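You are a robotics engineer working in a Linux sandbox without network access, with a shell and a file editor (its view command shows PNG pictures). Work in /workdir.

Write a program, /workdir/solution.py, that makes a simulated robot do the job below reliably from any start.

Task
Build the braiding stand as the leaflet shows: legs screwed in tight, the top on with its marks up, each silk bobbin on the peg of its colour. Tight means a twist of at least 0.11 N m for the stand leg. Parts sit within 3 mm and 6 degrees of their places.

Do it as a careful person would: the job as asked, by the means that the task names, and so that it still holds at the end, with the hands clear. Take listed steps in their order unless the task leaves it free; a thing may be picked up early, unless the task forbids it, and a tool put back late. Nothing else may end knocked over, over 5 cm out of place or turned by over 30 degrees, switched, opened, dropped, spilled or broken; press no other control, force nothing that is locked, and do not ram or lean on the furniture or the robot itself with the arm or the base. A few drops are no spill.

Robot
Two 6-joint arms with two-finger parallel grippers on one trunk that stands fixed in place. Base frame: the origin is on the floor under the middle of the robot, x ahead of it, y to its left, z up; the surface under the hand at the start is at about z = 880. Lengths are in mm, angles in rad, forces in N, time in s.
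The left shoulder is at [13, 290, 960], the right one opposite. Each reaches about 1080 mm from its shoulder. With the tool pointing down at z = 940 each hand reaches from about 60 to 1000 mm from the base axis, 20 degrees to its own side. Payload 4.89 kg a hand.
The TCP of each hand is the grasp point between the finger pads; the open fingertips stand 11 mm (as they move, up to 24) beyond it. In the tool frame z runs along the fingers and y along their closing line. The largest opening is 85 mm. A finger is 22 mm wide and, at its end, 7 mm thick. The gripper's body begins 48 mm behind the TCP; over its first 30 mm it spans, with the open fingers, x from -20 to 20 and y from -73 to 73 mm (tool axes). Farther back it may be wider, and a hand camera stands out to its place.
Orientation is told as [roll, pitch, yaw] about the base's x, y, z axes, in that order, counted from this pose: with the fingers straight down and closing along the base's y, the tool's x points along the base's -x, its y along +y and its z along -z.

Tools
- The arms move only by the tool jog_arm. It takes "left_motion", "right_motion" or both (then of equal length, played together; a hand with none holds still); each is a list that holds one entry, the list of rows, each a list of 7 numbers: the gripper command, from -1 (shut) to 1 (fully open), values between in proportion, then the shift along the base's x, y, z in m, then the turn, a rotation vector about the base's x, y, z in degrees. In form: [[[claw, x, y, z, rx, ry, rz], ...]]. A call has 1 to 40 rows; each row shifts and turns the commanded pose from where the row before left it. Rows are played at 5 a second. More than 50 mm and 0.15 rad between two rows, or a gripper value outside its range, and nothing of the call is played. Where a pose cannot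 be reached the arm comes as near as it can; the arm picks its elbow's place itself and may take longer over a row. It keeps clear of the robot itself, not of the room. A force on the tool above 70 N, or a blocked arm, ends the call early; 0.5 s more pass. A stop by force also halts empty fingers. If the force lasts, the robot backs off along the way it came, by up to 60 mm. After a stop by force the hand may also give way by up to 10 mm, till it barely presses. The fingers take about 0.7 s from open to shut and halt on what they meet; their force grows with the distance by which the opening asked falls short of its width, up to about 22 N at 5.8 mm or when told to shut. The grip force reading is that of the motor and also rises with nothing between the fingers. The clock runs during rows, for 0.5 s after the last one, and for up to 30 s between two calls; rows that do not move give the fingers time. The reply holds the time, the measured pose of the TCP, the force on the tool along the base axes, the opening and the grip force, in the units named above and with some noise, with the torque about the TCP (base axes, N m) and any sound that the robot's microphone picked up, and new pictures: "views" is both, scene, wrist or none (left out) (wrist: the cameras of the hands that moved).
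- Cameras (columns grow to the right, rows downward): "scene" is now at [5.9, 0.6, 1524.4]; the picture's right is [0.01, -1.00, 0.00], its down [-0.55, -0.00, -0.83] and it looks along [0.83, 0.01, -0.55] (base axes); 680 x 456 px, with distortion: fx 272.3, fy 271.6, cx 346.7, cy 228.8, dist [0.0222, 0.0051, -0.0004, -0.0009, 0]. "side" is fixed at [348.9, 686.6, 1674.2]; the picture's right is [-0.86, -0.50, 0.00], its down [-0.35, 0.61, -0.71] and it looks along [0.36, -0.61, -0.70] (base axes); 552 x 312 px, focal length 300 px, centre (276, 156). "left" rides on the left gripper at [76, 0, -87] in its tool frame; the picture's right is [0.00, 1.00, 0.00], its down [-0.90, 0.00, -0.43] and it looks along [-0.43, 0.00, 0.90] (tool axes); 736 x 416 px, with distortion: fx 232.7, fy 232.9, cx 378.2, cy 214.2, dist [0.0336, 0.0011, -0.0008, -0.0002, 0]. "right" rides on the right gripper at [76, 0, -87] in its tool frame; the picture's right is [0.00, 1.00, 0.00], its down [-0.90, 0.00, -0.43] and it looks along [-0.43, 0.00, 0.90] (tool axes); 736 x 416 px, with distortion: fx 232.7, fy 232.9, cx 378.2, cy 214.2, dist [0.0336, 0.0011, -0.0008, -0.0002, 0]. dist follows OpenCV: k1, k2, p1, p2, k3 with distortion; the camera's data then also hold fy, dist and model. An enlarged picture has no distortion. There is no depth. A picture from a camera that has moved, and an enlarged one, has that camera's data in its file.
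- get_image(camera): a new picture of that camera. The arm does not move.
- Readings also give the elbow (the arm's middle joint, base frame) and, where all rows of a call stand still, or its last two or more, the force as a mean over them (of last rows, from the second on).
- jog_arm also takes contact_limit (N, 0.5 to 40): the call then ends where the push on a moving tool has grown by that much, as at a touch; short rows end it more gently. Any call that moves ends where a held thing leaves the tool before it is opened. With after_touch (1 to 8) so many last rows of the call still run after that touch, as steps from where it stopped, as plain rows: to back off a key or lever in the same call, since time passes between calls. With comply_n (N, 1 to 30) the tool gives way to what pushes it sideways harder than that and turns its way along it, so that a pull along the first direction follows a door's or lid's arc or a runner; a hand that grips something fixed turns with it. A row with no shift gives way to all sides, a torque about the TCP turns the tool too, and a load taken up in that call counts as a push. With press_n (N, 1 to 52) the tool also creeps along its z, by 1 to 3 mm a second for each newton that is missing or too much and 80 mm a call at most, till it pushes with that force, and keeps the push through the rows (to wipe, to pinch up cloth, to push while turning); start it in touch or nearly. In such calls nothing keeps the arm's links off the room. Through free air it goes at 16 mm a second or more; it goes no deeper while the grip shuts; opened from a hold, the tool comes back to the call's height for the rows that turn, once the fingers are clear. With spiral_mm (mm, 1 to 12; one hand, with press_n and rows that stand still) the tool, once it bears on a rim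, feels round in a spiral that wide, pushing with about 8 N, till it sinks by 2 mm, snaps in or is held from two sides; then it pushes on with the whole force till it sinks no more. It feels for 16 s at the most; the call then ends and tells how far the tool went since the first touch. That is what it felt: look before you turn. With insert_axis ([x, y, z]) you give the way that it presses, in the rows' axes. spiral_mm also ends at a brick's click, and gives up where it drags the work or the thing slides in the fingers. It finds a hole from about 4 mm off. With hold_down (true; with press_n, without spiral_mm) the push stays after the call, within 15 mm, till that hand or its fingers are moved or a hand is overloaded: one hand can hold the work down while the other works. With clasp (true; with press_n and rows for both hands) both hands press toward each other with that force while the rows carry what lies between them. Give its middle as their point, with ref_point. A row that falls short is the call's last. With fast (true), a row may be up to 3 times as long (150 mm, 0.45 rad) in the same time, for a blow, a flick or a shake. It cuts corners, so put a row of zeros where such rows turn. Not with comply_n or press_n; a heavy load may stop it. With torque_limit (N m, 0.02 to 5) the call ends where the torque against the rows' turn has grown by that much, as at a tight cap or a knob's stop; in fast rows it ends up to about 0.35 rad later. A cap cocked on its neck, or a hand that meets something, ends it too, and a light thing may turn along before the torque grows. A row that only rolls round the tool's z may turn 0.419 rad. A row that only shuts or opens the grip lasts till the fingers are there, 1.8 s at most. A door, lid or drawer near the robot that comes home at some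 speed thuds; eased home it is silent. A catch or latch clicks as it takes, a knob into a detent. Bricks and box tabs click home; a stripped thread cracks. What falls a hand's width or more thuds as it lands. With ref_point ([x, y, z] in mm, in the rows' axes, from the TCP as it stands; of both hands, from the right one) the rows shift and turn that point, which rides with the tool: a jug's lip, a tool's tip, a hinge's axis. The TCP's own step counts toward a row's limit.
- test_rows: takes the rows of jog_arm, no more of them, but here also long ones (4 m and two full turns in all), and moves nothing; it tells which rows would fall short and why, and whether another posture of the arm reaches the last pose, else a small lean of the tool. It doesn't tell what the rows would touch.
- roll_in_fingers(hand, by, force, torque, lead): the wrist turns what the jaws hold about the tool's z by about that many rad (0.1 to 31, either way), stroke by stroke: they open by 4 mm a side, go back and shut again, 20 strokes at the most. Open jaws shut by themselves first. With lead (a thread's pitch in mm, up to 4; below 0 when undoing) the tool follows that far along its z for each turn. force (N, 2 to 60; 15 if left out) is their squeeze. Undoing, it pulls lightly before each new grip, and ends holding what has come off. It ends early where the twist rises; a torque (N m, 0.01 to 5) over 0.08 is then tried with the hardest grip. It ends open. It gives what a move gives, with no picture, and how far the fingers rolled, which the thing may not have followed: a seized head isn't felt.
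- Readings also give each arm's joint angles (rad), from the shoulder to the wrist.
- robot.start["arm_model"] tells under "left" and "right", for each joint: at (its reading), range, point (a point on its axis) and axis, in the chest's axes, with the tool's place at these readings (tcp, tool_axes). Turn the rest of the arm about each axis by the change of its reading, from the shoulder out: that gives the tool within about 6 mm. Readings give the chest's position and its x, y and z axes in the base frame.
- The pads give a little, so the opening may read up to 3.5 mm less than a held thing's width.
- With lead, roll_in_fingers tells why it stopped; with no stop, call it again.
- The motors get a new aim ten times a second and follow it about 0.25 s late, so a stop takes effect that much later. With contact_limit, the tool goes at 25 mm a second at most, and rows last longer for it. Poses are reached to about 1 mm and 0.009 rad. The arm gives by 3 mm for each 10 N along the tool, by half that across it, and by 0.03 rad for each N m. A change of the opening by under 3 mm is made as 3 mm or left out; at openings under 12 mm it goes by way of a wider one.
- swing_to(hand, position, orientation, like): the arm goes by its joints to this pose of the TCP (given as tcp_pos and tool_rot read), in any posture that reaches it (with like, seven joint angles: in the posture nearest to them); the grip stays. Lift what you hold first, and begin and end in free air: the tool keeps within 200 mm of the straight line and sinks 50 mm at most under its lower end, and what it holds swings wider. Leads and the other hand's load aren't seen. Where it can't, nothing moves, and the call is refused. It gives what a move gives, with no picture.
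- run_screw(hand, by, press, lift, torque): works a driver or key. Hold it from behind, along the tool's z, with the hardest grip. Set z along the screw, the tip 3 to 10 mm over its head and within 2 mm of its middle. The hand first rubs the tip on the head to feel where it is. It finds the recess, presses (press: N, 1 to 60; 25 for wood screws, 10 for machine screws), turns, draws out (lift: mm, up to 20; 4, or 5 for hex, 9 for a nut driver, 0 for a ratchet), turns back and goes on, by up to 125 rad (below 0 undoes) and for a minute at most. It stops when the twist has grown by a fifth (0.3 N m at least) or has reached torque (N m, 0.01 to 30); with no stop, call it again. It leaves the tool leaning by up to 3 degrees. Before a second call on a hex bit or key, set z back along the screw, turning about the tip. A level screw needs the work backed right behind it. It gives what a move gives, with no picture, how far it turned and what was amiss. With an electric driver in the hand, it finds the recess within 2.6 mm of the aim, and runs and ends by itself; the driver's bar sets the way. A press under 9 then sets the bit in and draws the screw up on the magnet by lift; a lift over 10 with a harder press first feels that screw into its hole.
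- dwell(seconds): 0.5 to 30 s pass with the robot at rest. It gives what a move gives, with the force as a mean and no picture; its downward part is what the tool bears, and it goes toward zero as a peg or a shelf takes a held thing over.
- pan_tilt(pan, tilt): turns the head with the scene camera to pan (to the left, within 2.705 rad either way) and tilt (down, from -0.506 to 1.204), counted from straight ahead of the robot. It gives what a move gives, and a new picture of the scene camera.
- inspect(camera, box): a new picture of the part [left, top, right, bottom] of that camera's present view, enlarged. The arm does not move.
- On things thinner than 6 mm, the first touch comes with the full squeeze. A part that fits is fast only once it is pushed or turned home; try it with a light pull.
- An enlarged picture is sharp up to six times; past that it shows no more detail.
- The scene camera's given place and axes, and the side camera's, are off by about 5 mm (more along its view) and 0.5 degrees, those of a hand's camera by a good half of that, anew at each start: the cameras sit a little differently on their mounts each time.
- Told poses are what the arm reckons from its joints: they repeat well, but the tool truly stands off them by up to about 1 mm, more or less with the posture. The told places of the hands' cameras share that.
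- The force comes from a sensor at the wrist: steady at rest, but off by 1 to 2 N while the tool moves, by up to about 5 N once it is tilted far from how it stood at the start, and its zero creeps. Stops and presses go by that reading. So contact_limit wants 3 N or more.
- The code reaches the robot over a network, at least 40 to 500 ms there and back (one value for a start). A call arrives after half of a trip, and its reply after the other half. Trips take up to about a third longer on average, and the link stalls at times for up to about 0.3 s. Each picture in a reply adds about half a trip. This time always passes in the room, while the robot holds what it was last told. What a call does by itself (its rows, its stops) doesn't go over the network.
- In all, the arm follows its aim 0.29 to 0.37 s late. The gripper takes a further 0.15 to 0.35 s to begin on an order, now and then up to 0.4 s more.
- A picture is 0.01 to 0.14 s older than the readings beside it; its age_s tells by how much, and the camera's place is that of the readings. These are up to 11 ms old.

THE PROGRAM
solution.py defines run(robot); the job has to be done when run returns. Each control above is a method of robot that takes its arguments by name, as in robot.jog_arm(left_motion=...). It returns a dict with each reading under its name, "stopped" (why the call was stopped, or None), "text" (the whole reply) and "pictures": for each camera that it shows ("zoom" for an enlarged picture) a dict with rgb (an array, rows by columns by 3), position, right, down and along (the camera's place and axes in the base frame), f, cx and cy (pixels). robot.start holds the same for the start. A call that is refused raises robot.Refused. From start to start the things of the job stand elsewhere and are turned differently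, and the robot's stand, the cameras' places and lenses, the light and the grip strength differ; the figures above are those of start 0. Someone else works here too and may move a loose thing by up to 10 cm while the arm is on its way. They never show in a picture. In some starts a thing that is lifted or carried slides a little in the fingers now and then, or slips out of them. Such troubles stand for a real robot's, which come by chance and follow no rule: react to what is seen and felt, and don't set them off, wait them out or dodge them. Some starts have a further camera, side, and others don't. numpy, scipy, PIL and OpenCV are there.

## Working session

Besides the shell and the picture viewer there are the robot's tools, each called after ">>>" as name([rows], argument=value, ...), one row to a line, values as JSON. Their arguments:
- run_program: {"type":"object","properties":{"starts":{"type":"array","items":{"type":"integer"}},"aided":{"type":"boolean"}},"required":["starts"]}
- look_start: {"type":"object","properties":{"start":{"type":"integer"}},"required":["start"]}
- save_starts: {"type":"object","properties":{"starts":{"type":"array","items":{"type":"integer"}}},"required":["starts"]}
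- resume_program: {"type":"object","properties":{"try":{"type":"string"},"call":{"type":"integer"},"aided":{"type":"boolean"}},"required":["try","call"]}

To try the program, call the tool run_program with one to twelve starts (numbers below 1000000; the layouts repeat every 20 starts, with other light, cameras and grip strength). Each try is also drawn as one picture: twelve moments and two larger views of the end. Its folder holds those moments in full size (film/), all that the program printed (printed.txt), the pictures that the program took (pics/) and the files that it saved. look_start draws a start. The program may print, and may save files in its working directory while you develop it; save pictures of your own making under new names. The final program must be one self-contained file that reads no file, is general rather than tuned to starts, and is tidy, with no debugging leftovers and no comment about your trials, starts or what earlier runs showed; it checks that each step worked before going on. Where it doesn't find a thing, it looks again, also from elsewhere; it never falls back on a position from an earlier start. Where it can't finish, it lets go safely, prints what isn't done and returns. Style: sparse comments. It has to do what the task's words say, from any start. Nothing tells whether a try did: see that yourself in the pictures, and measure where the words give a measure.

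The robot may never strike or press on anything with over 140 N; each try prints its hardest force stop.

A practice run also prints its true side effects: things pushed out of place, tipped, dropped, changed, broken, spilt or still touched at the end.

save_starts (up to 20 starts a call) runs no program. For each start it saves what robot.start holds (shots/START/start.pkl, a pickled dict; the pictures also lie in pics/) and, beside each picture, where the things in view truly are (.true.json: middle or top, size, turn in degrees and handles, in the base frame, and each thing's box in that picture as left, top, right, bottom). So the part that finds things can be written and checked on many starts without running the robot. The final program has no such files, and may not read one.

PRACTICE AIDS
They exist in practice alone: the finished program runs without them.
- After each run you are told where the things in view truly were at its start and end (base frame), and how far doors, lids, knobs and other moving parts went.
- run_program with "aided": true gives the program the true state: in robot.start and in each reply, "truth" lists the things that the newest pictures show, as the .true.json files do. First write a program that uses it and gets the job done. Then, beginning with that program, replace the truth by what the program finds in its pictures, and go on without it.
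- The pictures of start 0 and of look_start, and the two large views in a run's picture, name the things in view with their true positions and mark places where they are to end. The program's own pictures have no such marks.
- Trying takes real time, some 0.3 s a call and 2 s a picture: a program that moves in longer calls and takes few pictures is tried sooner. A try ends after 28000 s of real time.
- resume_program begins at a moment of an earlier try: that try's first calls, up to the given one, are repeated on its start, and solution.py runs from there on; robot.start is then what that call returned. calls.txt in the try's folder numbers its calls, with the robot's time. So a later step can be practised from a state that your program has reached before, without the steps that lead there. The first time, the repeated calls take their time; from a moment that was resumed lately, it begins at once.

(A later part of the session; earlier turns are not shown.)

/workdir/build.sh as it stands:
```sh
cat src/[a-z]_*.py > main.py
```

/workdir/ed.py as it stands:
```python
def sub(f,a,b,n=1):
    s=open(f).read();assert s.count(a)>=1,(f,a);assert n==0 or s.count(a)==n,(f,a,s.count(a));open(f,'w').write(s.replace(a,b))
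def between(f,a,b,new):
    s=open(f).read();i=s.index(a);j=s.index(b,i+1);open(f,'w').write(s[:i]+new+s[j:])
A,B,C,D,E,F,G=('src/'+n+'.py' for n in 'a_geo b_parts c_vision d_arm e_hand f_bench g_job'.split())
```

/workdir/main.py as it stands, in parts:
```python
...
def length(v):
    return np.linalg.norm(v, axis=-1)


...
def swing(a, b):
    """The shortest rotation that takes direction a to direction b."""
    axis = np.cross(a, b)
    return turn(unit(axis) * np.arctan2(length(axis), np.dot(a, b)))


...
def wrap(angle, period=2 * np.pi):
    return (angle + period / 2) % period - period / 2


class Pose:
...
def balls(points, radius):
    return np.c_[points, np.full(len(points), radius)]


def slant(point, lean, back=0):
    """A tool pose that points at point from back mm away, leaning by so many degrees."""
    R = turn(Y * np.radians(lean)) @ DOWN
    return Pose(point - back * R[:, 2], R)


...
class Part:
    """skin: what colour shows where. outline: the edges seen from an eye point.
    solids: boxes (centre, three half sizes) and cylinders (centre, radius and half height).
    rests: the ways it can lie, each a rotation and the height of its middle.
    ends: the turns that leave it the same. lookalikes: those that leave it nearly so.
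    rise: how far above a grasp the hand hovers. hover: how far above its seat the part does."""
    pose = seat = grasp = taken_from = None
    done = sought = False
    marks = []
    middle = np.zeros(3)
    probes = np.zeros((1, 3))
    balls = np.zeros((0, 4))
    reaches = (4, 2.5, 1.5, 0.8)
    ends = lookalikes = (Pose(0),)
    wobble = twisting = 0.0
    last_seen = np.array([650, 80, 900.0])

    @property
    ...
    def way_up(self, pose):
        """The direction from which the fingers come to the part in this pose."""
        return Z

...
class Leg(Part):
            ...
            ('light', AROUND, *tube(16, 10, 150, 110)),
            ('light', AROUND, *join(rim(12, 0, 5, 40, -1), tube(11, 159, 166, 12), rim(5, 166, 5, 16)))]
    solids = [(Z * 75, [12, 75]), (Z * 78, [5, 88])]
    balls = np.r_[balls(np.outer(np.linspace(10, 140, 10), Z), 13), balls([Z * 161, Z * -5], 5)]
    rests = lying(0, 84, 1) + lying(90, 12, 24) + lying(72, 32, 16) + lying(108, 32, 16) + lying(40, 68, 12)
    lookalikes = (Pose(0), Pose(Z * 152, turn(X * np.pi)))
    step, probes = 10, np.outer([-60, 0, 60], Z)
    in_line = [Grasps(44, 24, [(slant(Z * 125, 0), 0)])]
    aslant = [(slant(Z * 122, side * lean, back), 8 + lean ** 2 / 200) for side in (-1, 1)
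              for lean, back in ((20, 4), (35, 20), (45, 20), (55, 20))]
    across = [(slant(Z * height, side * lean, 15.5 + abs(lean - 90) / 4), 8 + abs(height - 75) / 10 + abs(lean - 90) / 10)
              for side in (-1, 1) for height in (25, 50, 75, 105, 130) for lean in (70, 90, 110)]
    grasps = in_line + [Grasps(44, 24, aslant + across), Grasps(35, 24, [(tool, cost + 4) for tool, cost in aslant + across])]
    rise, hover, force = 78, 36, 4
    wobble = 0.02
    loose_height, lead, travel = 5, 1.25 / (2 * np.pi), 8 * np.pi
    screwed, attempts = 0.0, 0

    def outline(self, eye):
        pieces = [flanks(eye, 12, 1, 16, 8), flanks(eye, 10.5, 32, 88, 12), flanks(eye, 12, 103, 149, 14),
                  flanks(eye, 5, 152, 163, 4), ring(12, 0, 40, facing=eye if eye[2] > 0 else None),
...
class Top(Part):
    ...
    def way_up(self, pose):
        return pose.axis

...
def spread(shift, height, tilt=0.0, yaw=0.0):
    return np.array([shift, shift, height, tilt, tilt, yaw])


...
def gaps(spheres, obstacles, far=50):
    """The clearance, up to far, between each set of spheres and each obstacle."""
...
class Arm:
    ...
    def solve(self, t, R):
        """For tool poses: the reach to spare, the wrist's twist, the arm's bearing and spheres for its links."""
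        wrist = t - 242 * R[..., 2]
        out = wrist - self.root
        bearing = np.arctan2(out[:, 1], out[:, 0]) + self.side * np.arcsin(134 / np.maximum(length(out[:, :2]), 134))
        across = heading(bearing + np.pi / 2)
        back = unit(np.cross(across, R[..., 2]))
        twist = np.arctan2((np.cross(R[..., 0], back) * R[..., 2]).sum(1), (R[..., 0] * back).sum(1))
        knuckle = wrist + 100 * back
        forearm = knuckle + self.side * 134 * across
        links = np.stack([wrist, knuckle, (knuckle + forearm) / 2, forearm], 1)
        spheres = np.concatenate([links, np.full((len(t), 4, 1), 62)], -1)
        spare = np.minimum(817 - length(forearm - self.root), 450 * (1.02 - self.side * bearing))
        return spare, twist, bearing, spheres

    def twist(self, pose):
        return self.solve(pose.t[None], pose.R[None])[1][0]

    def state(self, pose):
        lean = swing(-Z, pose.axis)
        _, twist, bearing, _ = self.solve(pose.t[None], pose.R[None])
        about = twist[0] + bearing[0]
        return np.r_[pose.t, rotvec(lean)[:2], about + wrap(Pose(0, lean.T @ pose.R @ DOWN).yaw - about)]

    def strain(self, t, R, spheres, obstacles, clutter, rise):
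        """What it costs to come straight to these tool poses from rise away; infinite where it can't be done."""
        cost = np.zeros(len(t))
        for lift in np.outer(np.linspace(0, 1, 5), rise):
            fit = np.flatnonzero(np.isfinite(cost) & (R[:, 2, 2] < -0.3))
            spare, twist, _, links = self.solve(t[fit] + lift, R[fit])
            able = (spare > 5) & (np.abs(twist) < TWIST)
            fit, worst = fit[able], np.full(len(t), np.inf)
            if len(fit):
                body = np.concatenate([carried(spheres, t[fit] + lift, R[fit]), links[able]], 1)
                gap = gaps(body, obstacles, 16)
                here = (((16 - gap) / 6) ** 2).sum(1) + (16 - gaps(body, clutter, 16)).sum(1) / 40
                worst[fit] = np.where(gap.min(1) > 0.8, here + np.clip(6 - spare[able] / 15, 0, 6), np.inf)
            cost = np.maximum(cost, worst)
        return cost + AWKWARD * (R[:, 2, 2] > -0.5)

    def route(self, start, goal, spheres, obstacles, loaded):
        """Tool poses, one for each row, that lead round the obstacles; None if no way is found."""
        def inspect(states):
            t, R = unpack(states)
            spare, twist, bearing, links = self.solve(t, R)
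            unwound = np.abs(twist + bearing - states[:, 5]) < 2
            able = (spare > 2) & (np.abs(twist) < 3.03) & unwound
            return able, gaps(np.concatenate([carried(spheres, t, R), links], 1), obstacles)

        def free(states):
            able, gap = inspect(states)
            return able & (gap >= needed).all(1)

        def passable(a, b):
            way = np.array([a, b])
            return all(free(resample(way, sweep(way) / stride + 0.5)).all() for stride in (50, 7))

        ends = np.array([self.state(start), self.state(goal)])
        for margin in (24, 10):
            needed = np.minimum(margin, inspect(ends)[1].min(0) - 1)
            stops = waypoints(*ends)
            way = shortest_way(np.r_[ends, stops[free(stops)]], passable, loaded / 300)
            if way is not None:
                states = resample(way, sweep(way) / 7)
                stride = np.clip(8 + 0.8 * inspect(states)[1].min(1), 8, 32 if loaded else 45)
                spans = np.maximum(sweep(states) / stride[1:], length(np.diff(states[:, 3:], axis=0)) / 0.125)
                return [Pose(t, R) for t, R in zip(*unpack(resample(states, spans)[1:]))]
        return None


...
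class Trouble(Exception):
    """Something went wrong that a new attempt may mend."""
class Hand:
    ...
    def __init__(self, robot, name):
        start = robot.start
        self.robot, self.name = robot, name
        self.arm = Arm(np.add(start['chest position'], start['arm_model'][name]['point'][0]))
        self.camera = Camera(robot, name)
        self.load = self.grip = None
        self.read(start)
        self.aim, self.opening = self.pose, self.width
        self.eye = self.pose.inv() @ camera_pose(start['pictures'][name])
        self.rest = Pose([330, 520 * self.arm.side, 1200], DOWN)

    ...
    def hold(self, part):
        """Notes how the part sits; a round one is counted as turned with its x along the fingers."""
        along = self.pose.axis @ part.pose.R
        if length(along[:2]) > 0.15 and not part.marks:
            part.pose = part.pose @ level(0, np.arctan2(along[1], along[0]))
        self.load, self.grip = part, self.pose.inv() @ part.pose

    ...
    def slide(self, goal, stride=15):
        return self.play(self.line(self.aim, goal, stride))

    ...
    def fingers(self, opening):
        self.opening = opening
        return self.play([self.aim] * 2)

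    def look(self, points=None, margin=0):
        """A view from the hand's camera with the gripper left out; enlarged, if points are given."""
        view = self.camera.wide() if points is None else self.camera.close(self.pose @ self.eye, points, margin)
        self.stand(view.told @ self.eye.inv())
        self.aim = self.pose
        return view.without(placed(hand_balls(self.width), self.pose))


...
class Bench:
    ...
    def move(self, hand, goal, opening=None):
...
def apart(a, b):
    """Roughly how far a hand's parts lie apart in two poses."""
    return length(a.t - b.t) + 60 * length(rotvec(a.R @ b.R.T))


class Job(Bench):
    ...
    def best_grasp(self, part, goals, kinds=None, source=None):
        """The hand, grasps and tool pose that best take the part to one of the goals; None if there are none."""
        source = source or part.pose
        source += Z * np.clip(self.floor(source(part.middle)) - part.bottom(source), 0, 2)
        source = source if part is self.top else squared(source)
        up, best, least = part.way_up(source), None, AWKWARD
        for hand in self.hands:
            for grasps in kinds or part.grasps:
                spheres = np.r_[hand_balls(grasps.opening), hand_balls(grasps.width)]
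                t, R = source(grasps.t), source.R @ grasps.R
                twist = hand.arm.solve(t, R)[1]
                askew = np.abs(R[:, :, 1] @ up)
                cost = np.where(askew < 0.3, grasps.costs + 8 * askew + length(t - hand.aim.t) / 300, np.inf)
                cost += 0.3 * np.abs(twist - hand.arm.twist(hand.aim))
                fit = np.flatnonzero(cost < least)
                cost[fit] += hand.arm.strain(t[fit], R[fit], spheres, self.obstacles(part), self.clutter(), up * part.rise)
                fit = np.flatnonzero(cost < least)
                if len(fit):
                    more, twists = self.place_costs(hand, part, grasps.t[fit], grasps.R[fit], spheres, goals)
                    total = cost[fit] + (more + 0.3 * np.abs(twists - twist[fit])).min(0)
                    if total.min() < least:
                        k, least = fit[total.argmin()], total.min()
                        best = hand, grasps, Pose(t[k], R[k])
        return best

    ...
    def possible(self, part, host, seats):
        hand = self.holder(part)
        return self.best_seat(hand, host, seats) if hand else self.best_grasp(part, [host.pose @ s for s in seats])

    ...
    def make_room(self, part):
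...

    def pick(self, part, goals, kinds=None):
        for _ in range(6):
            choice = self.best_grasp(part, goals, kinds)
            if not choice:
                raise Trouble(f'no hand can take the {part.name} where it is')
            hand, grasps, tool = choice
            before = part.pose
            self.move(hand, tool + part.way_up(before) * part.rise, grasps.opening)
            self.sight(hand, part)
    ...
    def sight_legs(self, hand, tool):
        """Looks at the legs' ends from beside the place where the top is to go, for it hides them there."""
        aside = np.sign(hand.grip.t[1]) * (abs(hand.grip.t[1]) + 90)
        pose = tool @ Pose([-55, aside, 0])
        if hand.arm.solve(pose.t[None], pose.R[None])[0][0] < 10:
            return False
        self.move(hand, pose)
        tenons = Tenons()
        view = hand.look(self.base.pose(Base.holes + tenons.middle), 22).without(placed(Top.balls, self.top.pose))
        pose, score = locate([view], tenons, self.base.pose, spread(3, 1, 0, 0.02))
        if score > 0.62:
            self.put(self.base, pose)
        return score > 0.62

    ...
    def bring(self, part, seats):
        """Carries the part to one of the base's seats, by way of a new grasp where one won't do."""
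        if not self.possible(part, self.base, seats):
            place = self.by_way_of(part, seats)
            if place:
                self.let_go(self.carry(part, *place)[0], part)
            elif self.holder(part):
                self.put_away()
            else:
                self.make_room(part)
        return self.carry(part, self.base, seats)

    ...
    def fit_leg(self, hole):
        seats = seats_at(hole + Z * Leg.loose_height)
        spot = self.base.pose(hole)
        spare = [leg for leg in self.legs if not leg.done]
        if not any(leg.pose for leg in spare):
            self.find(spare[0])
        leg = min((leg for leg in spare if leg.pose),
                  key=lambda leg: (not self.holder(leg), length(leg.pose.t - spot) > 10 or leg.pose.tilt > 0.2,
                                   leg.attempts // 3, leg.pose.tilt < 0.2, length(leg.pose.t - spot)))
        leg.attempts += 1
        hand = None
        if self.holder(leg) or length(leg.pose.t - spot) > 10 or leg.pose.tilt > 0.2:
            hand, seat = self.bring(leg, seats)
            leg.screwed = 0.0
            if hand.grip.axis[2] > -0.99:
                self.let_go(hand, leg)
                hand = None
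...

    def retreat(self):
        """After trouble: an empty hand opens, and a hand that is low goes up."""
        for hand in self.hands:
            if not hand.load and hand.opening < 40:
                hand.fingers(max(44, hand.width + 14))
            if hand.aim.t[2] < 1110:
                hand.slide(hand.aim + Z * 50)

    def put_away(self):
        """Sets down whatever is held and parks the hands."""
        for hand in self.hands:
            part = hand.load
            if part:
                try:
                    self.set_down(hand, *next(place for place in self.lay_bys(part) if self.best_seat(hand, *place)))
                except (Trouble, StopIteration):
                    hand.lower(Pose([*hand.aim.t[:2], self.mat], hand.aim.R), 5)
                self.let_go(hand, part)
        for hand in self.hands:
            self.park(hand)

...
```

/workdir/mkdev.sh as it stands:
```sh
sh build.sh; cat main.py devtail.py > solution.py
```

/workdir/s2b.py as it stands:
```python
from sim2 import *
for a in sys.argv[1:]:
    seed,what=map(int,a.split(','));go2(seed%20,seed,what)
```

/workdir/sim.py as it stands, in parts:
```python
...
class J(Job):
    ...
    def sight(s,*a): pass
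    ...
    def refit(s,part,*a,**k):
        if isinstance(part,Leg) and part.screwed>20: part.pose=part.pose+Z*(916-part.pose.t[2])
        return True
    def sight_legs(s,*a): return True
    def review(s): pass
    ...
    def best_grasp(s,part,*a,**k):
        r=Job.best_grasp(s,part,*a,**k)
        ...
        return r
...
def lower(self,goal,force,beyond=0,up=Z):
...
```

```bash
cd /workdir && cp -r src src_013 && cat > p3.py <<'EOF'
from ed import *
sub(B,"""    aslant = [(slant(Z * 122, side * lean, back), 8 + lean ** 2 / 200) for side in (-1, 1)
              for lean, back in ((20, 4), (35, 20), (45, 20), (55, 20))]
    across = [(slant(Z * height, side * lean, 15.5 + abs(lean - 90) / 4), 8 + abs(height - 75) / 10 + abs(lean - 90) / 10)
              for side in (-1, 1) for height in (25, 50, 75, 105, 130) for lean in (70, 90, 110)]
""","""    aslant = [(slant(Z * 122, lean, back), 8 + lean ** 2 / 200)
              for lean, back in ((20, 4), (-20, 4), (-35, 20), (-45, 20), (-55, 20))]
    across = [(slant(Z * height, lean, back), cost + abs(height - 75) / 10) for height in (25, 50, 75, 105, 130)
              for lean, back, cost in ((90, 15.5, 8), (-90, 15.5, 8), (110, 20.5, 10), (-70, 20.5, 10), (70, 20.5, 15), (-110, 20.5, 15))]
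""")
sub(B,"""    pose = seat = grasp = taken_from = None
    done = sought = False
""","""    pose = seat = grasp = taken_from = None
    done = sought = False
    balks = ()
""")
sub(B,"""    rise: how far above a grasp the hand hovers. hover: how far above its seat the part does.\"\"\"""",
"""    rise: how far above a grasp the hand hovers. hover: how far above its seat the part does.
    balks: the tool poses in which a grasp has failed.\"\"\"""")
sub(D,"(16 - gaps(body, clutter, 16)).sum(1) / 40","(16 - gaps(body, clutter, 16)).sum(1) / 8")
sub(D,"""        spare = np.minimum(817 - length(forearm - self.root), 450 * (1.02 - self.side * bearing))
""","""        spare = np.min([817 - length(forearm - self.root), forearm[:, 0] - 135, 450 * (1.02 - self.side * bearing)], 0)
""")
sub(D,"""            able = (spare > 2) & (np.abs(twist) < 3.03) & unwound
""","""            able = (spare > min(2, spare_now - 3)) & (np.abs(twist) < max(3.03, abs(twist_now) + 0.02)) & unwound
""")
sub(D,"""        ends = np.array([self.state(start), self.state(goal)])
""","""        ends = np.array([self.state(start), self.state(goal)])
        spare_now, twist_now = self.spare(start), self.twist(start)
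""")
sub(D,"""    def twist(self, pose):
""","""    def spare(self, pose):
        return self.solve(pose.t[None], pose.R[None])[0][0]

    def twist(self, pose):
""")
sub(G,"hand.arm.solve(pose.t[None], pose.R[None])[0][0] < 10","hand.arm.spare(pose) < 10")
sub(G,"""                cost += 0.3 * np.abs(twist - hand.arm.twist(hand.aim))
                fit = np.flatnonzero(cost < least)
""","""                cost += 0.3 * np.abs(twist - hand.arm.twist(hand.aim))
                for balk in part.balks:
                    unlike = length(R[:, :, 2] - balk.axis) + length(np.cross(R[:, :, 1], balk.R[:, 1]))
                    cost += 25 * np.clip(1.5 - length(t - balk.t) / 40 - unlike, 0, 1)
                fit = np.flatnonzero(cost < least)
""")
between(G,"    def pick(self, part, goals, kinds=None):","    def sight_legs(",'''    def grasp(self, hand, part, grasps, tool):
        """Shuts the fingers on the part; False if it turns out to lie so differently that a new plan is needed."""
        before = part.pose
        self.move(hand, tool + part.way_up(before) * part.rise, grasps.opening)
        self.sight(hand, part)
        change, up = swing(before.axis, part.pose.axis), part.way_up(part.pose)
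        tool = Pose(part.centre + change @ (tool.t - before(part.middle)), change @ tool.R)
        turned = abs(wrap(part.pose.yaw - before.yaw, np.pi / 2)) if part is self.top else 0
        if apart(tool + up * part.rise, hand.aim) > 9 or turned > 0.1:
            return False
        if hand.lower(tool, 6, up=up) > 4:
            hand.slide(tool + up * part.rise)
            raise Trouble(f'something is in the way of the fingers at the {part.name}')
        before = part.centre
        view = hand.look(part.pose(part.balls[:, :3]), 15)
        if self.refit(part, [view], spread(2, 2, 0.02, 0.02), enough=0.55) and length(part.centre - before) > 5:
            raise Trouble(f'the {part.name} has moved')
        hand.fingers(0)
        if abs(hand.width + 1 - grasps.width) > 4:
            hand.fingers(grasps.opening)
            raise Trouble(f'the fingers missed the {part.name}')
        return True

    def pick(self, part, goals, kinds=None):
        for _ in range(6):
            choice = self.best_grasp(part, goals, kinds)
            if not choice:
                raise Trouble(f'no hand can take the {part.name} where it is')
            hand, grasps, tool = choice
            try:
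                if self.grasp(hand, part, grasps, tool):
                    break
            except Trouble:
                part.balks += (tool,)
                raise
        else:
            raise Trouble(f'the {part.name} does not stay where it is seen')
        part.seat, part.grasp, part.taken_from, part.balks = None, grasps, part.pose, ()
        hand.hold(part)
        hand.setbacks = 0
        return hand

''')
sub(G,'''        """Carries the part to one of the base's seats, by way of a new grasp where one won't do."""
        if not self.possible(part, self.base, seats):
''','''        """Carries the part to one of the base's seats, by way of a push or a new grasp where one won't do."""
        if sum(length(balk.t - part.centre) < part.radius + 30 for balk in part.balks) > 2:
            part.balks = ()
            self.make_room(part)
        if not self.possible(part, self.base, seats):
''')
sub(G,"""                                   leg.attempts // 3, leg.pose.tilt < 0.2, length(leg.pose.t - spot)))""",
"""                                   leg.attempts // 3 * (length(leg.centre - self.base.pose.t) > 200),
                                   leg.pose.tilt < 0.2, length(leg.pose.t - spot)))""")
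between(G,"    def retreat(self):","    def put_away(",'''    def retreat(self):
        """After trouble: an empty hand opens, a hand that is low goes up, and a load that keeps failing is set down."""
        for hand in self.hands:
            if not hand.load and hand.opening < 40:
                hand.fingers(max(44, hand.width + 14))
            rises = [rise for rise in (50, 30, 15) if hand.arm.spare(hand.aim + Z * rise) > 0]
            if hand.aim.t[2] < 1110 and rises:
                hand.slide(hand.aim + Z * rises[0])
            hand.setbacks += 1
        if any(hand.load and hand.setbacks > 1 for hand in self.hands):
            self.put_away()

''')
sub(E,"        self.load = self.grip = None\n","        self.load = self.grip = None\n        self.setbacks = 0\n")
EOF
python3 p3.py && sh mkdev.sh && (time python3 sim.py 0 1 2 3 4 5 6 7 8 9 > v/s1.txt & python3 sim.py 10 11 12 13 14 15 16 17 18 19 > v/s2.txt; wait; cat v/s1.txt v/s2.txt)
```

```text
0 Lr0/44>0 Lr0/44>0 Lr0/44>0 Lr0/44>0 Tl0/72>0 Yr22/54>21 Gl21/54>22 Bl45/54>45 Rr21/54>21  1291 6s
1 Lr0/44>0 Lr0/44>0 Lr0/44>0 Lr0/44>0 Tl0/72>0 Bl22/54>21 Yl21/54>21 Rr21/54>21 Gl21/54>21  1288 6s
2 Ll20/44>20 Ll0/44Lr0/44>0 Lr0/44>0 Lr0/44>0 Tl0/72>0 Yl22/54>21 Gl21/54>22 Bl21/54>21 Rl0/54>board Rl35/54>54  1338 6s
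3 Lr0/44>0 Lr0/44>0 Lr0/44>0 Lr0/44>0 Tl0/72>0 Gl21/54>21 Yr21/54>21 Rl21/54>21 Bl21/54>21  1275 4s
4 Lr0/44>0 Lr0/44>0 Lr0/44>0 Lr0/44>0 Tl0/72>0 Yr22/54>21 Rr21/54>21 Gl21/54>21 Br21/54>21  1297 6s
5 Lr0/44>0 Lr0/44>0 Lr0/44>0 Lr0/44>0 Tl0/72>0 Br21/54>21 Gr21/54>21 Rl21/54>21 Yr32/54>32  1285 6s
6 Ll20/44>20 Ll0/44Lr0/44>0 Lr0/44>0 Lr0/44>0 Tl0/72>0 Yl22/54>21 Bl21/54>21 Gl21/54>21 Rr45/54>45  1303 7s
7 Lr0/44>0 Lr0/44>0 Lr0/44>0 Lr0/44>0 Tl0/72>0 Yr22/54>21 Gr21/54>21 Bl22/54>21 Rr21/54>21  1267 5s
8 Lr0/44>0 Lr0/44>0 Lr0/44>0 Lr0/44>0 Tl0/72>0 Gl21/54>21 Bl21/54>21 Yl32/54>32 Rl21/54>21  1228 5s
9 Lr0/44>0 Lr0/44>0 Lr0/44>0 Lr0/44>0 Tl0/72>0 Gr21/54>21 Yr21/54>21 Br21/54>21 Rl21/54>21  1261 5s
10 Lr0/44>0 Lr0/44>0 Lr0/44>0 Lr0/44>0 Tl0/72>0 Yl22/54>21 Gr22/54>21 Bl22/54>21 Rl44/54>44  1245 3s
11 Lr0/44>0 Lr0/44>0 Lr0/44>0 Lr0/44>0 Tl0/72>0 Bl22/54>21 Gr21/54>21 Rr21/54>21 Yr21/54>21  1255 4s
12 Lr0/44>0 Lr0/44>0 Lr0/44>0 Lr0/44>0 Tl0/72>0 Br21/54>21 Rr22/54>21 Yr22/54>21 Gr21/54>21  1247 7s
13 Lr0/44>0 Lr0/44>0 Lr0/44>0 Lr0/44>0 Tl0/72>0 Gr21/54>21 Yr21/54>21 Rl22/54>21 Bl21/54>21  1219 4s
14 Lr0/44>0 Lr0/44>0 Lr0/44>0 Lr0/44>0 Tl0/72>0 Rr21/54>21 Yr21/54>21 Bl21/54>21 Gr21/54>21  1272 5s
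15 Lr0/44>0 Lr0/44>0 Lr0/44>0 Lr0/44>0 Tl0/72>0 Rr21/54>21 Br21/54>21 Yl21/54>21 Gr21/54>21  1312 9s
16 Lr0/44>0 Lr0/44>0 Lr0/44>0 Lr0/44>0 Tl0/72>0 Rl21/54>21 Bl32/54>32 Gl44/54>44 Yl0/54>board Yl45/54>44  1317 13s
17 Ll0/44>0 Lr0/44>0 Lr0/44>0 Lr0/44>0 Tl0/72>0 Rl22/54>21 Yr21/54>22 Gr22/54>21 Bl21/54>21  1261 4s
18 Lr0/44>0 Lr0/44>0 Lr0/44>0 Lr0/44>0 Tl0/72>0 Bl22/54>22 Yr21/54>21 Gr22/54>21 Rr44/54>44  1239 5s
19 Lr0/44>0 Lr0/44>0 Lr0/44>0 Lr0/44>0 Tl0/72>0 Gr21/54>21 Rl22/54>21 Bl44/54>44 Yl14/54>board Yl45/54>45  1306 9s
real	0m55.315s
user	0m52.724s
sys	0m0.549s
```

```bash
cd /workdir && mkdir -p old && cat src_013/[a-z]_*.py > old/main.py && cp sim.py old/ && ln -sfn ../shots old/shots && cd old && (python3 sim.py 0 1 2 3 4 5 6 7 8 9 > ../v/o1.txt & python3 sim.py 10 11 12 13 14 15 16 17 18 19 > ../v/o2.txt; wait; cat ../v/o1.txt ../v/o2.txt)
```

```text
0 Lr0/44>0 Lr0/44>0 Lr0/44>0 Lr0/44>0 Tl0/72>0 Yr22/54>21 Gl21/54>22 Bl21/54>21 Rr21/54>21  1288 5s
1 Lr0/44>0 Lr0/44>0 Lr0/44>0 Lr0/44>0 Tl0/72>0 Bl22/54>21 Yl21/54>22 Rl21/54>21 Gl21/54>21  1222 5s
2 Ll20/44>20 Ll0/44Lr0/44>0 Lr0/44>0 Lr0/44>0 Tl0/72>0 Yl21/54>21 Gl21/54>21 Bl21/54>21 Rl0/54>board Rl35/54>54  1331 6s
3 Lr0/44>0 Lr0/44>0 Lr0/44>0 Lr0/44>0 Tl0/72>0 Gl21/54>21 Yr21/54>21 Rl21/54>21 Bl21/54>21  1268 5s
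4 Lr0/44>0 Lr0/44>0 Lr0/44>0 Lr0/44>0 Tl0/72>0 Yr21/54>21 Rr21/54>21 Gl21/54>21 Bl55/54>55  1267 5s
5 Lr0/44>0 Lr0/44>0 Lr0/44>0 Lr0/44>0 Tl0/72>0 Br21/54>21 Gr21/54>21 Rl21/54>21 Yr21/54>21  1279 5s
6 Ll20/44>20 Ll0/44Lr0/44>0 Lr0/44>0 Lr0/44>0 Tl0/72>0 Yl21/54>21 Bl21/54>21 Gl21/54>21 Rl21/54>21  1282 6s
7 Lr0/44>0 Lr0/44>0 Lr0/44>0 Lr0/44>0 Tl0/72>0 Yr21/54>21 Gl21/54>21 Bl21/54>21 Rl21/54>21  1287 4s
8 Lr0/44>0 Lr0/44>0 Lr0/44>0 Lr0/44>0 Tl0/72>0 Gl22/54>22 Bl21/54>21 Yl22/54>21 Rl21/54>21  1228 4s
9 Lr0/44>0 Lr0/44>0 Lr0/44>0 Lr0/44>0 Tl0/72>0 Gr21/54>21 Yr21/54>21 Br21/54>21 Rl21/54>21  1270 5s
10 Lr0/44>0 Lr0/44>0 Lr0/44>0 Lr0/44>0 Tl0/72>0 Yl22/54>21 Gr22/54>21 Bl22/54>21 Rl21/54>21  1244 4s
11 Lr0/44>0 Lr0/44>0 Lr0/44>0 Lr0/44>0 Tl0/72>0 Bl22/54>21 Gr21/54>21 Rr21/54>21 Yr21/54>21  1255 5s
12 Lr0/44>0 Lr0/44>0 Lr0/44>0 Lr0/44>0 Tl0/72>0 Br21/54>21 Rr22/54>21 Yr22/54>21 Gr21/54>21  1247 8s
13 Lr0/44>0 Lr0/44>0 Lr0/44>0 Lr0/44>0 Tl0/72>0 Gr21/54>21 Yr21/54>21 Rl22/54>21 Bl21/54>21  1219 4s
14 Lr0/44>0 Lr0/44>0 Lr0/44>0 Lr0/44>0 Tl0/72>0 Rr21/54>21 Yr21/54>21 Bl21/54>21 Gr21/54>21  1272 6s
15 Lr0/44>0 Lr0/44>0 Lr0/44>0 Lr0/44>0 Tl0/72>0 Rr21/54>21 Br21/54>21 Yl21/54>21 Gr21/54>21  1312 8s
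16 Lr0/44>0 Lr0/44>0 Lr0/44>0 Lr0/44>0 Tl0/72>0 Rl21/54>21 Bl32/54>32 Gl21/54>21 Yl0/54>board Yl45/54>44  1311 11s
17 Ll0/44>0 Lr0/44>0 Lr0/44>0 Lr0/44>0 Tl0/72>0 Rl21/54>21 Yr21/54>22 Gr22/54>21 Bl21/54>21  1263 4s
18 Lr0/44>0 Lr0/44>0 Lr0/44>0 Lr0/44>0 Tl0/72>0 Bl22/54>22 Yr21/54>21 Gr22/54>21 Rr21/54>21  1240 4s
19 Lr0/44>0 Lr0/44>0 Lr0/44>0 Lr0/44>0 Tl0/72>0 Gr21/54>21 Rl22/54>21 Bl44/54>44 Yl14/54>board Yl45/54>45  1306 9s
```

```bash
cd /workdir && (timeout 560 python3 sim2.py 0 40 0 1 2 3 > v/s1.txt & timeout 560 python3 sim2.py 100 140 5 6 7 8 4 > v/s2.txt; wait; cut -c1-200 v/s1.txt v/s2.txt | grep -v ' ok ' ; cat v/s1.txt v/s2.txt | wc -l)
```

```text
18 118 8 FAIL {red [65. 11. 17.] t90 a-140}[no hand can get at the red bobbin][no hand can get at the red bobbin][no hand can get at the red bobbin][no hand can get at the red bobbin][no hand can get 
2 122 7 FAIL {blu [ 7. 30. 17.] t90 a-81}SHOVE blu[  4. -25.] [no hand can take the blue bobbin where it is][no hand can get at the blue bobbin][no hand can get at the blue bobbin][no hand can get at 
5 125 5 FAIL {blu [-14. -87.  17.] t90 a-76}[no hand can get at the blue bobbin][no hand can get at the blue bobbin][no hand can get at the blue bobbin][no hand can get at the blue bobbin][no hand can
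17 137 7 FAIL {red [  4. -19.  17.] t90 a-155}[no hand can get at the red bobbin][no hand can get at the red bobbin][no hand can get at the red bobbin][no hand can get at the red bobbin][no hand can g
18 138 8 FAIL {yel [42. -1. 19.] t0 a0}[no hand can get at the yellow bobbin][no hand can get at the yellow bobbin][no hand can get at the yellow bobbin][no hand can get at the yellow bobbin][no hand 
80
```

```bash
cd /workdir && sh mkdev.sh && grep -n "^INJECT" solution.py && cut -c1-170 v/s1.txt | head -42 && cp sim2.py s2b.py old/ && cd old && python3 s2b.py 118,8 122,7 125,5 137,7 138,8 | cut -c1-150
```

```text
1725:INJECT = True
0 0 0 ok   {leg [49. -4. 12.] t90 a-31}Lr45/44>44 Ll0/44Lr0/44>0 Lr0/44>0 Lr0/44>0 Tl0/72>0 Yr22/54>21 Gl21/54>21 Bl44/54>44 Rr21/54>21  7s
1 1 1 ok   {leg [-86.  50.   6.] t114 a153}Lr58/44>55 Lr0/44Lr0/44>0 Lr0/44>0 Tl0/72>0 Bl22/54>21 Yl21/54>22 Rr21/54>21 Gl21/54>21  7s
2 2 2 ok   {leg [  -3. -151.   22.] t82 a-97}Lr48/44>35 Ll0/44Lr0/44>0 Tl0/72>0 Yl21/54>21 Gl21/54>21 Bl21/54>21 Rl0/54>board Rl35/54>54  7s
3 3 3 ok   {leg [  93. -331.   -1.] t98 a156}Lr52/44>45 Lr0/44Tl0/72>0 Gl21/54>22 Yr21/54>21 Rl22/54>22 Bl22/54>22  4s
4 4 0 ok   {leg [ 127. -176.    9.] t90 a-45}Lr20/44>board Lr44/44>45 Ll0/44Lr0/44>0 Lr0/44>0 Lr0/44>0 Tl0/72>0 Yr22/54>21 Rr21/54>21 Gl21/54>21 Br21/5 7s
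5 5 1 ok   {leg [ 94. -43.  24.] t100 a138}Lr9/44>board Lr35/44>54 Lr0/44Lr0/44>0 Lr0/44>0 Tl0/72>0 Br21/54>21 Gr21/54>21 Rl21/54>21 Yr32/54>32  5s
6 6 2 ok   {leg [ 77. -77.  10.] t72 a119}Lr21/44>55 Ll0/44Lr0/44>0 Tl0/72>0 Yl21/54>21 Bl21/54>21 Gl21/54>21 Rr45/54>44  7s
7 7 3 ok   {leg [  69. -323.  -12.] t90 a-45}Lr34/44>55 Lr0/44Tl0/72>0 Yr22/54>22 Gr22/54>21 Bl22/54>21 Rr21/54>21  4s
8 8 0 ok   {leg [  58. -174.   22.] t100 a141}Lr54/44>45 Ll0/44Lr0/44>0 Lr0/44>0 Lr0/44>0 Tl0/72>0 Gl21/54>21 Bl21/54>21 Yl32/54>32 Rl21/54>21  4s
9 9 1 ok   {leg [126. -67.   0.] t100 a-30}Lr9/44>board Lr45/44>44 Lr0/44Lr0/44>0 Lr0/44>0 Tl0/72>0 Gr21/54>21 Yr22/54>21 Br21/54>21 Rl21/54>21  8s
10 10 2 ok   {leg [ 162. -278.    6.] t90 a49}Lr0/44>board Lr54/44>35 Lr0/44Lr0/44>0 Tl0/72>0 Yl21/54>22 Gr22/54>21 Bl21/54>21 Rl45/54>45  6s
11 11 3 ok   {leg [  56. -255.   26.] t58 a-25}Lr58/44>0 Tl0/72>0 Bl22/54>21 Gr21/54>21 Rr21/54>21 Yr21/54>21  5s
12 12 0 ok   {leg [105.  91. -12.] t90 a83}Ll54/44>35 Ll0/44Lr0/44>0 Lr0/44>0 Lr0/44>0 Tl0/72>0 Br22/54>22 Rr21/54>21 Yr21/54>21 Gr21/54>21  8s
13 13 1 ok   {leg [ 133. -117.    0.] t100 a-18}Lr10/44>board Lr34/44>55 Lr0/44Lr0/44>0 Lr0/44>0 Tl0/72>0 Gr21/54>21 Yr21/54>21 Rl22/54>21 Bl21/54>21  5s
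14 14 2 ok   {leg [ -46. -250.  -12.] t90 a-162}Ll54/44>35 Ll0/44Lr0/44>0 Tl0/72>0 Rr21/54>21 Yr21/54>21 Bl21/54>21 Gr22/54>22  5s
15 15 3 ok   {leg [ -23. -128.   12.] t78 a53}Lr11/44>board Lr45/44>44 Lr0/44Tl0/72>0 Rr21/54>21 Br21/54>21 Yl21/54>21 Gr22/54>21  8s
16 16 0 ok   {leg [111. 125.   5.] t106 a8}Ll16/44>board Ll55/44>34 Ll0/44Lr0/44>0 Lr0/44>0 Lr0/44>0 Tl0/72>0 Rl21/54>21 Bl33/54>32 Gl45/54>45 Yl0/54>boa 12s
17 17 1 ok   {leg [   2. -237.  -12.] t90 a139}Lr54/44>34 Ll0/44Lr0/44>0 Lr0/44>0 Tl0/72>0 Rl22/54>21 Yr21/54>22 Gr22/54>21 Bl21/54>21  4s
18 18 2 ok   {leg [169.  -4.  23.] t76 a-127}Lr56/44>20 Lr0/44Lr0/44>0 Tl0/72>0 Bl22/54>22 Yr21/54>21 Gr22/54>21 Rr44/54>44  5s
19 19 3 ok   {leg [  16. -144.   25.] t80 a-78}Lr45/44>34 Lr0/44Tl0/72>0 Gr21/54>21 Rl21/54>21 Bl45/54>44 Yl14/54>board Yl44/54>45  8s
0 20 0 ok   {leg [72. 34. 16.] t116 a26}Ll6/44>board Lr54/44>35 Ll0/44Lr0/44>0 Lr0/44>0 Lr0/44>0 Tl0/72>0 Br21/54>21 Yl21/54>21 Rl44/54>44 Gr21/54>21  7s
1 21 1 ok   {leg [ 210. -170.   33.] t68 a-6}Ll21/44>board Ll45/44>45 Ll0/44Lr0/44>0 Lr0/44>0 Tl0/72>0 Bl21/54>21 Gl21/54>21 Rr21/54>21 Yl21/54>21  7s
2 22 2 ok   {leg [106.  15.   3.] t104 a19}Ll13/44>board Ll54/44>34 Ll0/44Lr0/44>0 Tl0/72>0 Yl21/54>22 Rl21/54>21 Bl21/54>21 Gl0/54>board Gl35/54>54  8s
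3 23 3 ok   {leg [-150.  -54.  -24.] t90 a-52}Lr19/44>board Lr45/44>44 Lr0/44Tl0/72>0 Gl21/54>21 Yr21/54>21 Bl21/54>21 Rl21/54>21  5s
4 24 0 ok   {leg [ 101. -114.    5.] t76 a-154}Ll42/44>34 Ll0/44Lr0/44>0 Lr0/44>0 Lr0/44>0 Tl0/72>0 Br21/54>22 Yr22/54>22 Rl22/54>21 Gr22/54>21  4s
5 25 1 ok   {leg [-129.  -24.  -24.] t90 a70}Lr20/44>board Ll54/44>34 Ll0/44Lr0/44>0 Lr0/44>0 Tl0/72>0 Rr21/54>21 Gr21/54>21 Yl21/54>21 Bl45/54>44  7s
6 26 2 ok   {leg [140.  24.  -4.] t84 a-162}Ll6/44>board Ll44/44>45 Ll0/44Lr0/44>0 Tl0/72>0 Yl22/54>21 Bl21/54>21 Rl21/54>21 Gr22/54>21  5s
7 27 3 ok   {leg [-77. -25.  10.] t74 a-75}Lr39/44>34 Lr0/44Tl0/72>0 Gr21/54>21 Rl22/54>21 Yl21/54>21 Bl21/54>21  3s
8 28 0 ok   {leg [ 106. -119.    8.] t88 a119}Ll54/44>34 Ll0/44Lr0/44>0 Lr0/44>0 Lr0/44>0 Tl0/72>0 Gl21/54>21 Rr21/54>21 Bl32/54>32 Yl21/54>21  6s
9 29 1 ok   {leg [  59. -108.   24.] t122 a7}Lr11/44>board Lr44/44>44 Lr0/44Lr0/44>0 Lr0/44>0 Tl0/72>0 Gr21/54>21 Bl21/54>21 Yr21/54>21 Rl21/54>21  5s
10 30 2 ok   {leg [ 36. -79.  26.] t80 a-47}Lr45/44>34 Lr0/44Lr0/44>0 Tl0/72>0 Bl22/54>21 Rr21/54>21 Yl21/54>21 Gl44/54>44  6s
11 31 3 ok   {leg [  43. -215.   26.] t90 a14}Lr45/44>44 Lr0/44Tl0/72>0 Rl22/54>21 Yr22/54>21 Gr21/54>21 Br21/54>21  5s
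12 32 0 ok   {leg [126. -88.   1.] t102 a-9}Ll7/44>board Ll44/44>45 Ll0/44Lr0/44>0 Lr0/44>0 Lr0/44>0 Tl0/72>0 Rr22/54>21 Yr21/54>21 Br21/54>21 Gr21/54>21 6s
13 33 1 ok   {leg [ 143. -186.    6.] t82 a73}Ll46/44>35 Ll0/44Lr0/44>0 Lr0/44>0 Tl0/72>0 Rl21/54>21 Bl21/54>21 Gl21/54>21 Yr21/54>21  6s
14 34 2 ok   {leg [ 98. -65.  -3.] t98 a-75}Lr43/44>55 Lr0/44Lr0/44>0 Tl0/72>0 Gr21/54>21 Yr21/54>21 Rl21/54>21 Bl21/54>21  4s
15 35 3 ok   {leg [ 199. -261.   24.] t72 a0}Lr17/44>board Lr45/44>44 Lr0/44Tl0/72>0 Gr21/54>21 Br22/54>21 Yr21/54>21 Rr21/54>22  6s
16 36 0 ok   {leg [140. -99.  -2.] t82 a-176}Lr46/44>35 Ll0/44Lr0/44>0 Lr0/44>0 Lr0/44>0 Tl0/72>0 Bl21/54>22 Rr21/54>21 Gr45/54>45 Yl0/54>board Yl45/54>4 7s
17 37 1 ok   {leg [17. 75. 24.] t78 a162}Ll58/44>19 Ll0/44Lr0/44>0 Lr0/44>0 Tl0/72>0 Bl22/54>21 Rl21/54>21 Gl21/54>21 Yl21/54>21  6s
18 38 2 ok   {leg [ 140. -218.    5.] t76 a14}Lr5/44>board Lr35/44>54 Lr0/44Lr0/44>0 Tl0/72>0 Gl22/54>22 Yr21/54>21 Rr21/54>22 Bl45/54>45  6s
19 39 3 ok   {leg [ -61. -152.    5.] t106 a-74}Lr50/44>54 Lr0/44Tl0/72>0 Rl21/54>21 Bl21/54>21 Gr22/54>21 Yl14/54>board Yl44/54>45  7s
18 118 8 FAIL {red [65. 11. 17.] t90 a-140}[no hand can get at the red bobbin][no hand can get at the red bobbin][no hand can get at the red bobbin][n
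2 122 7 FAIL {blu [ 7. 30. 17.] t90 a-81}SHOVE blu[  4. -25.] [no hand can take the blue bobbin where it is][no hand can get at the blue bobbin][no ha
5 125 5 FAIL {blu [-14. -87.  17.] t90 a-76}[no hand can get at the blue bobbin][no hand can get at the blue bobbin][no hand can get at the blue bobbi
17 137 7 FAIL {red [  4. -19.  17.] t90 a-155}[no hand can get at the red bobbin][no hand can get at the red bobbin][no hand can get at the red bobbin
18 138 8 FAIL {yel [42. -1. 19.] t0 a0}[no hand can get at the yellow bobbin][no hand can get at the yellow bobbin][no hand can get at the yellow bobb
```

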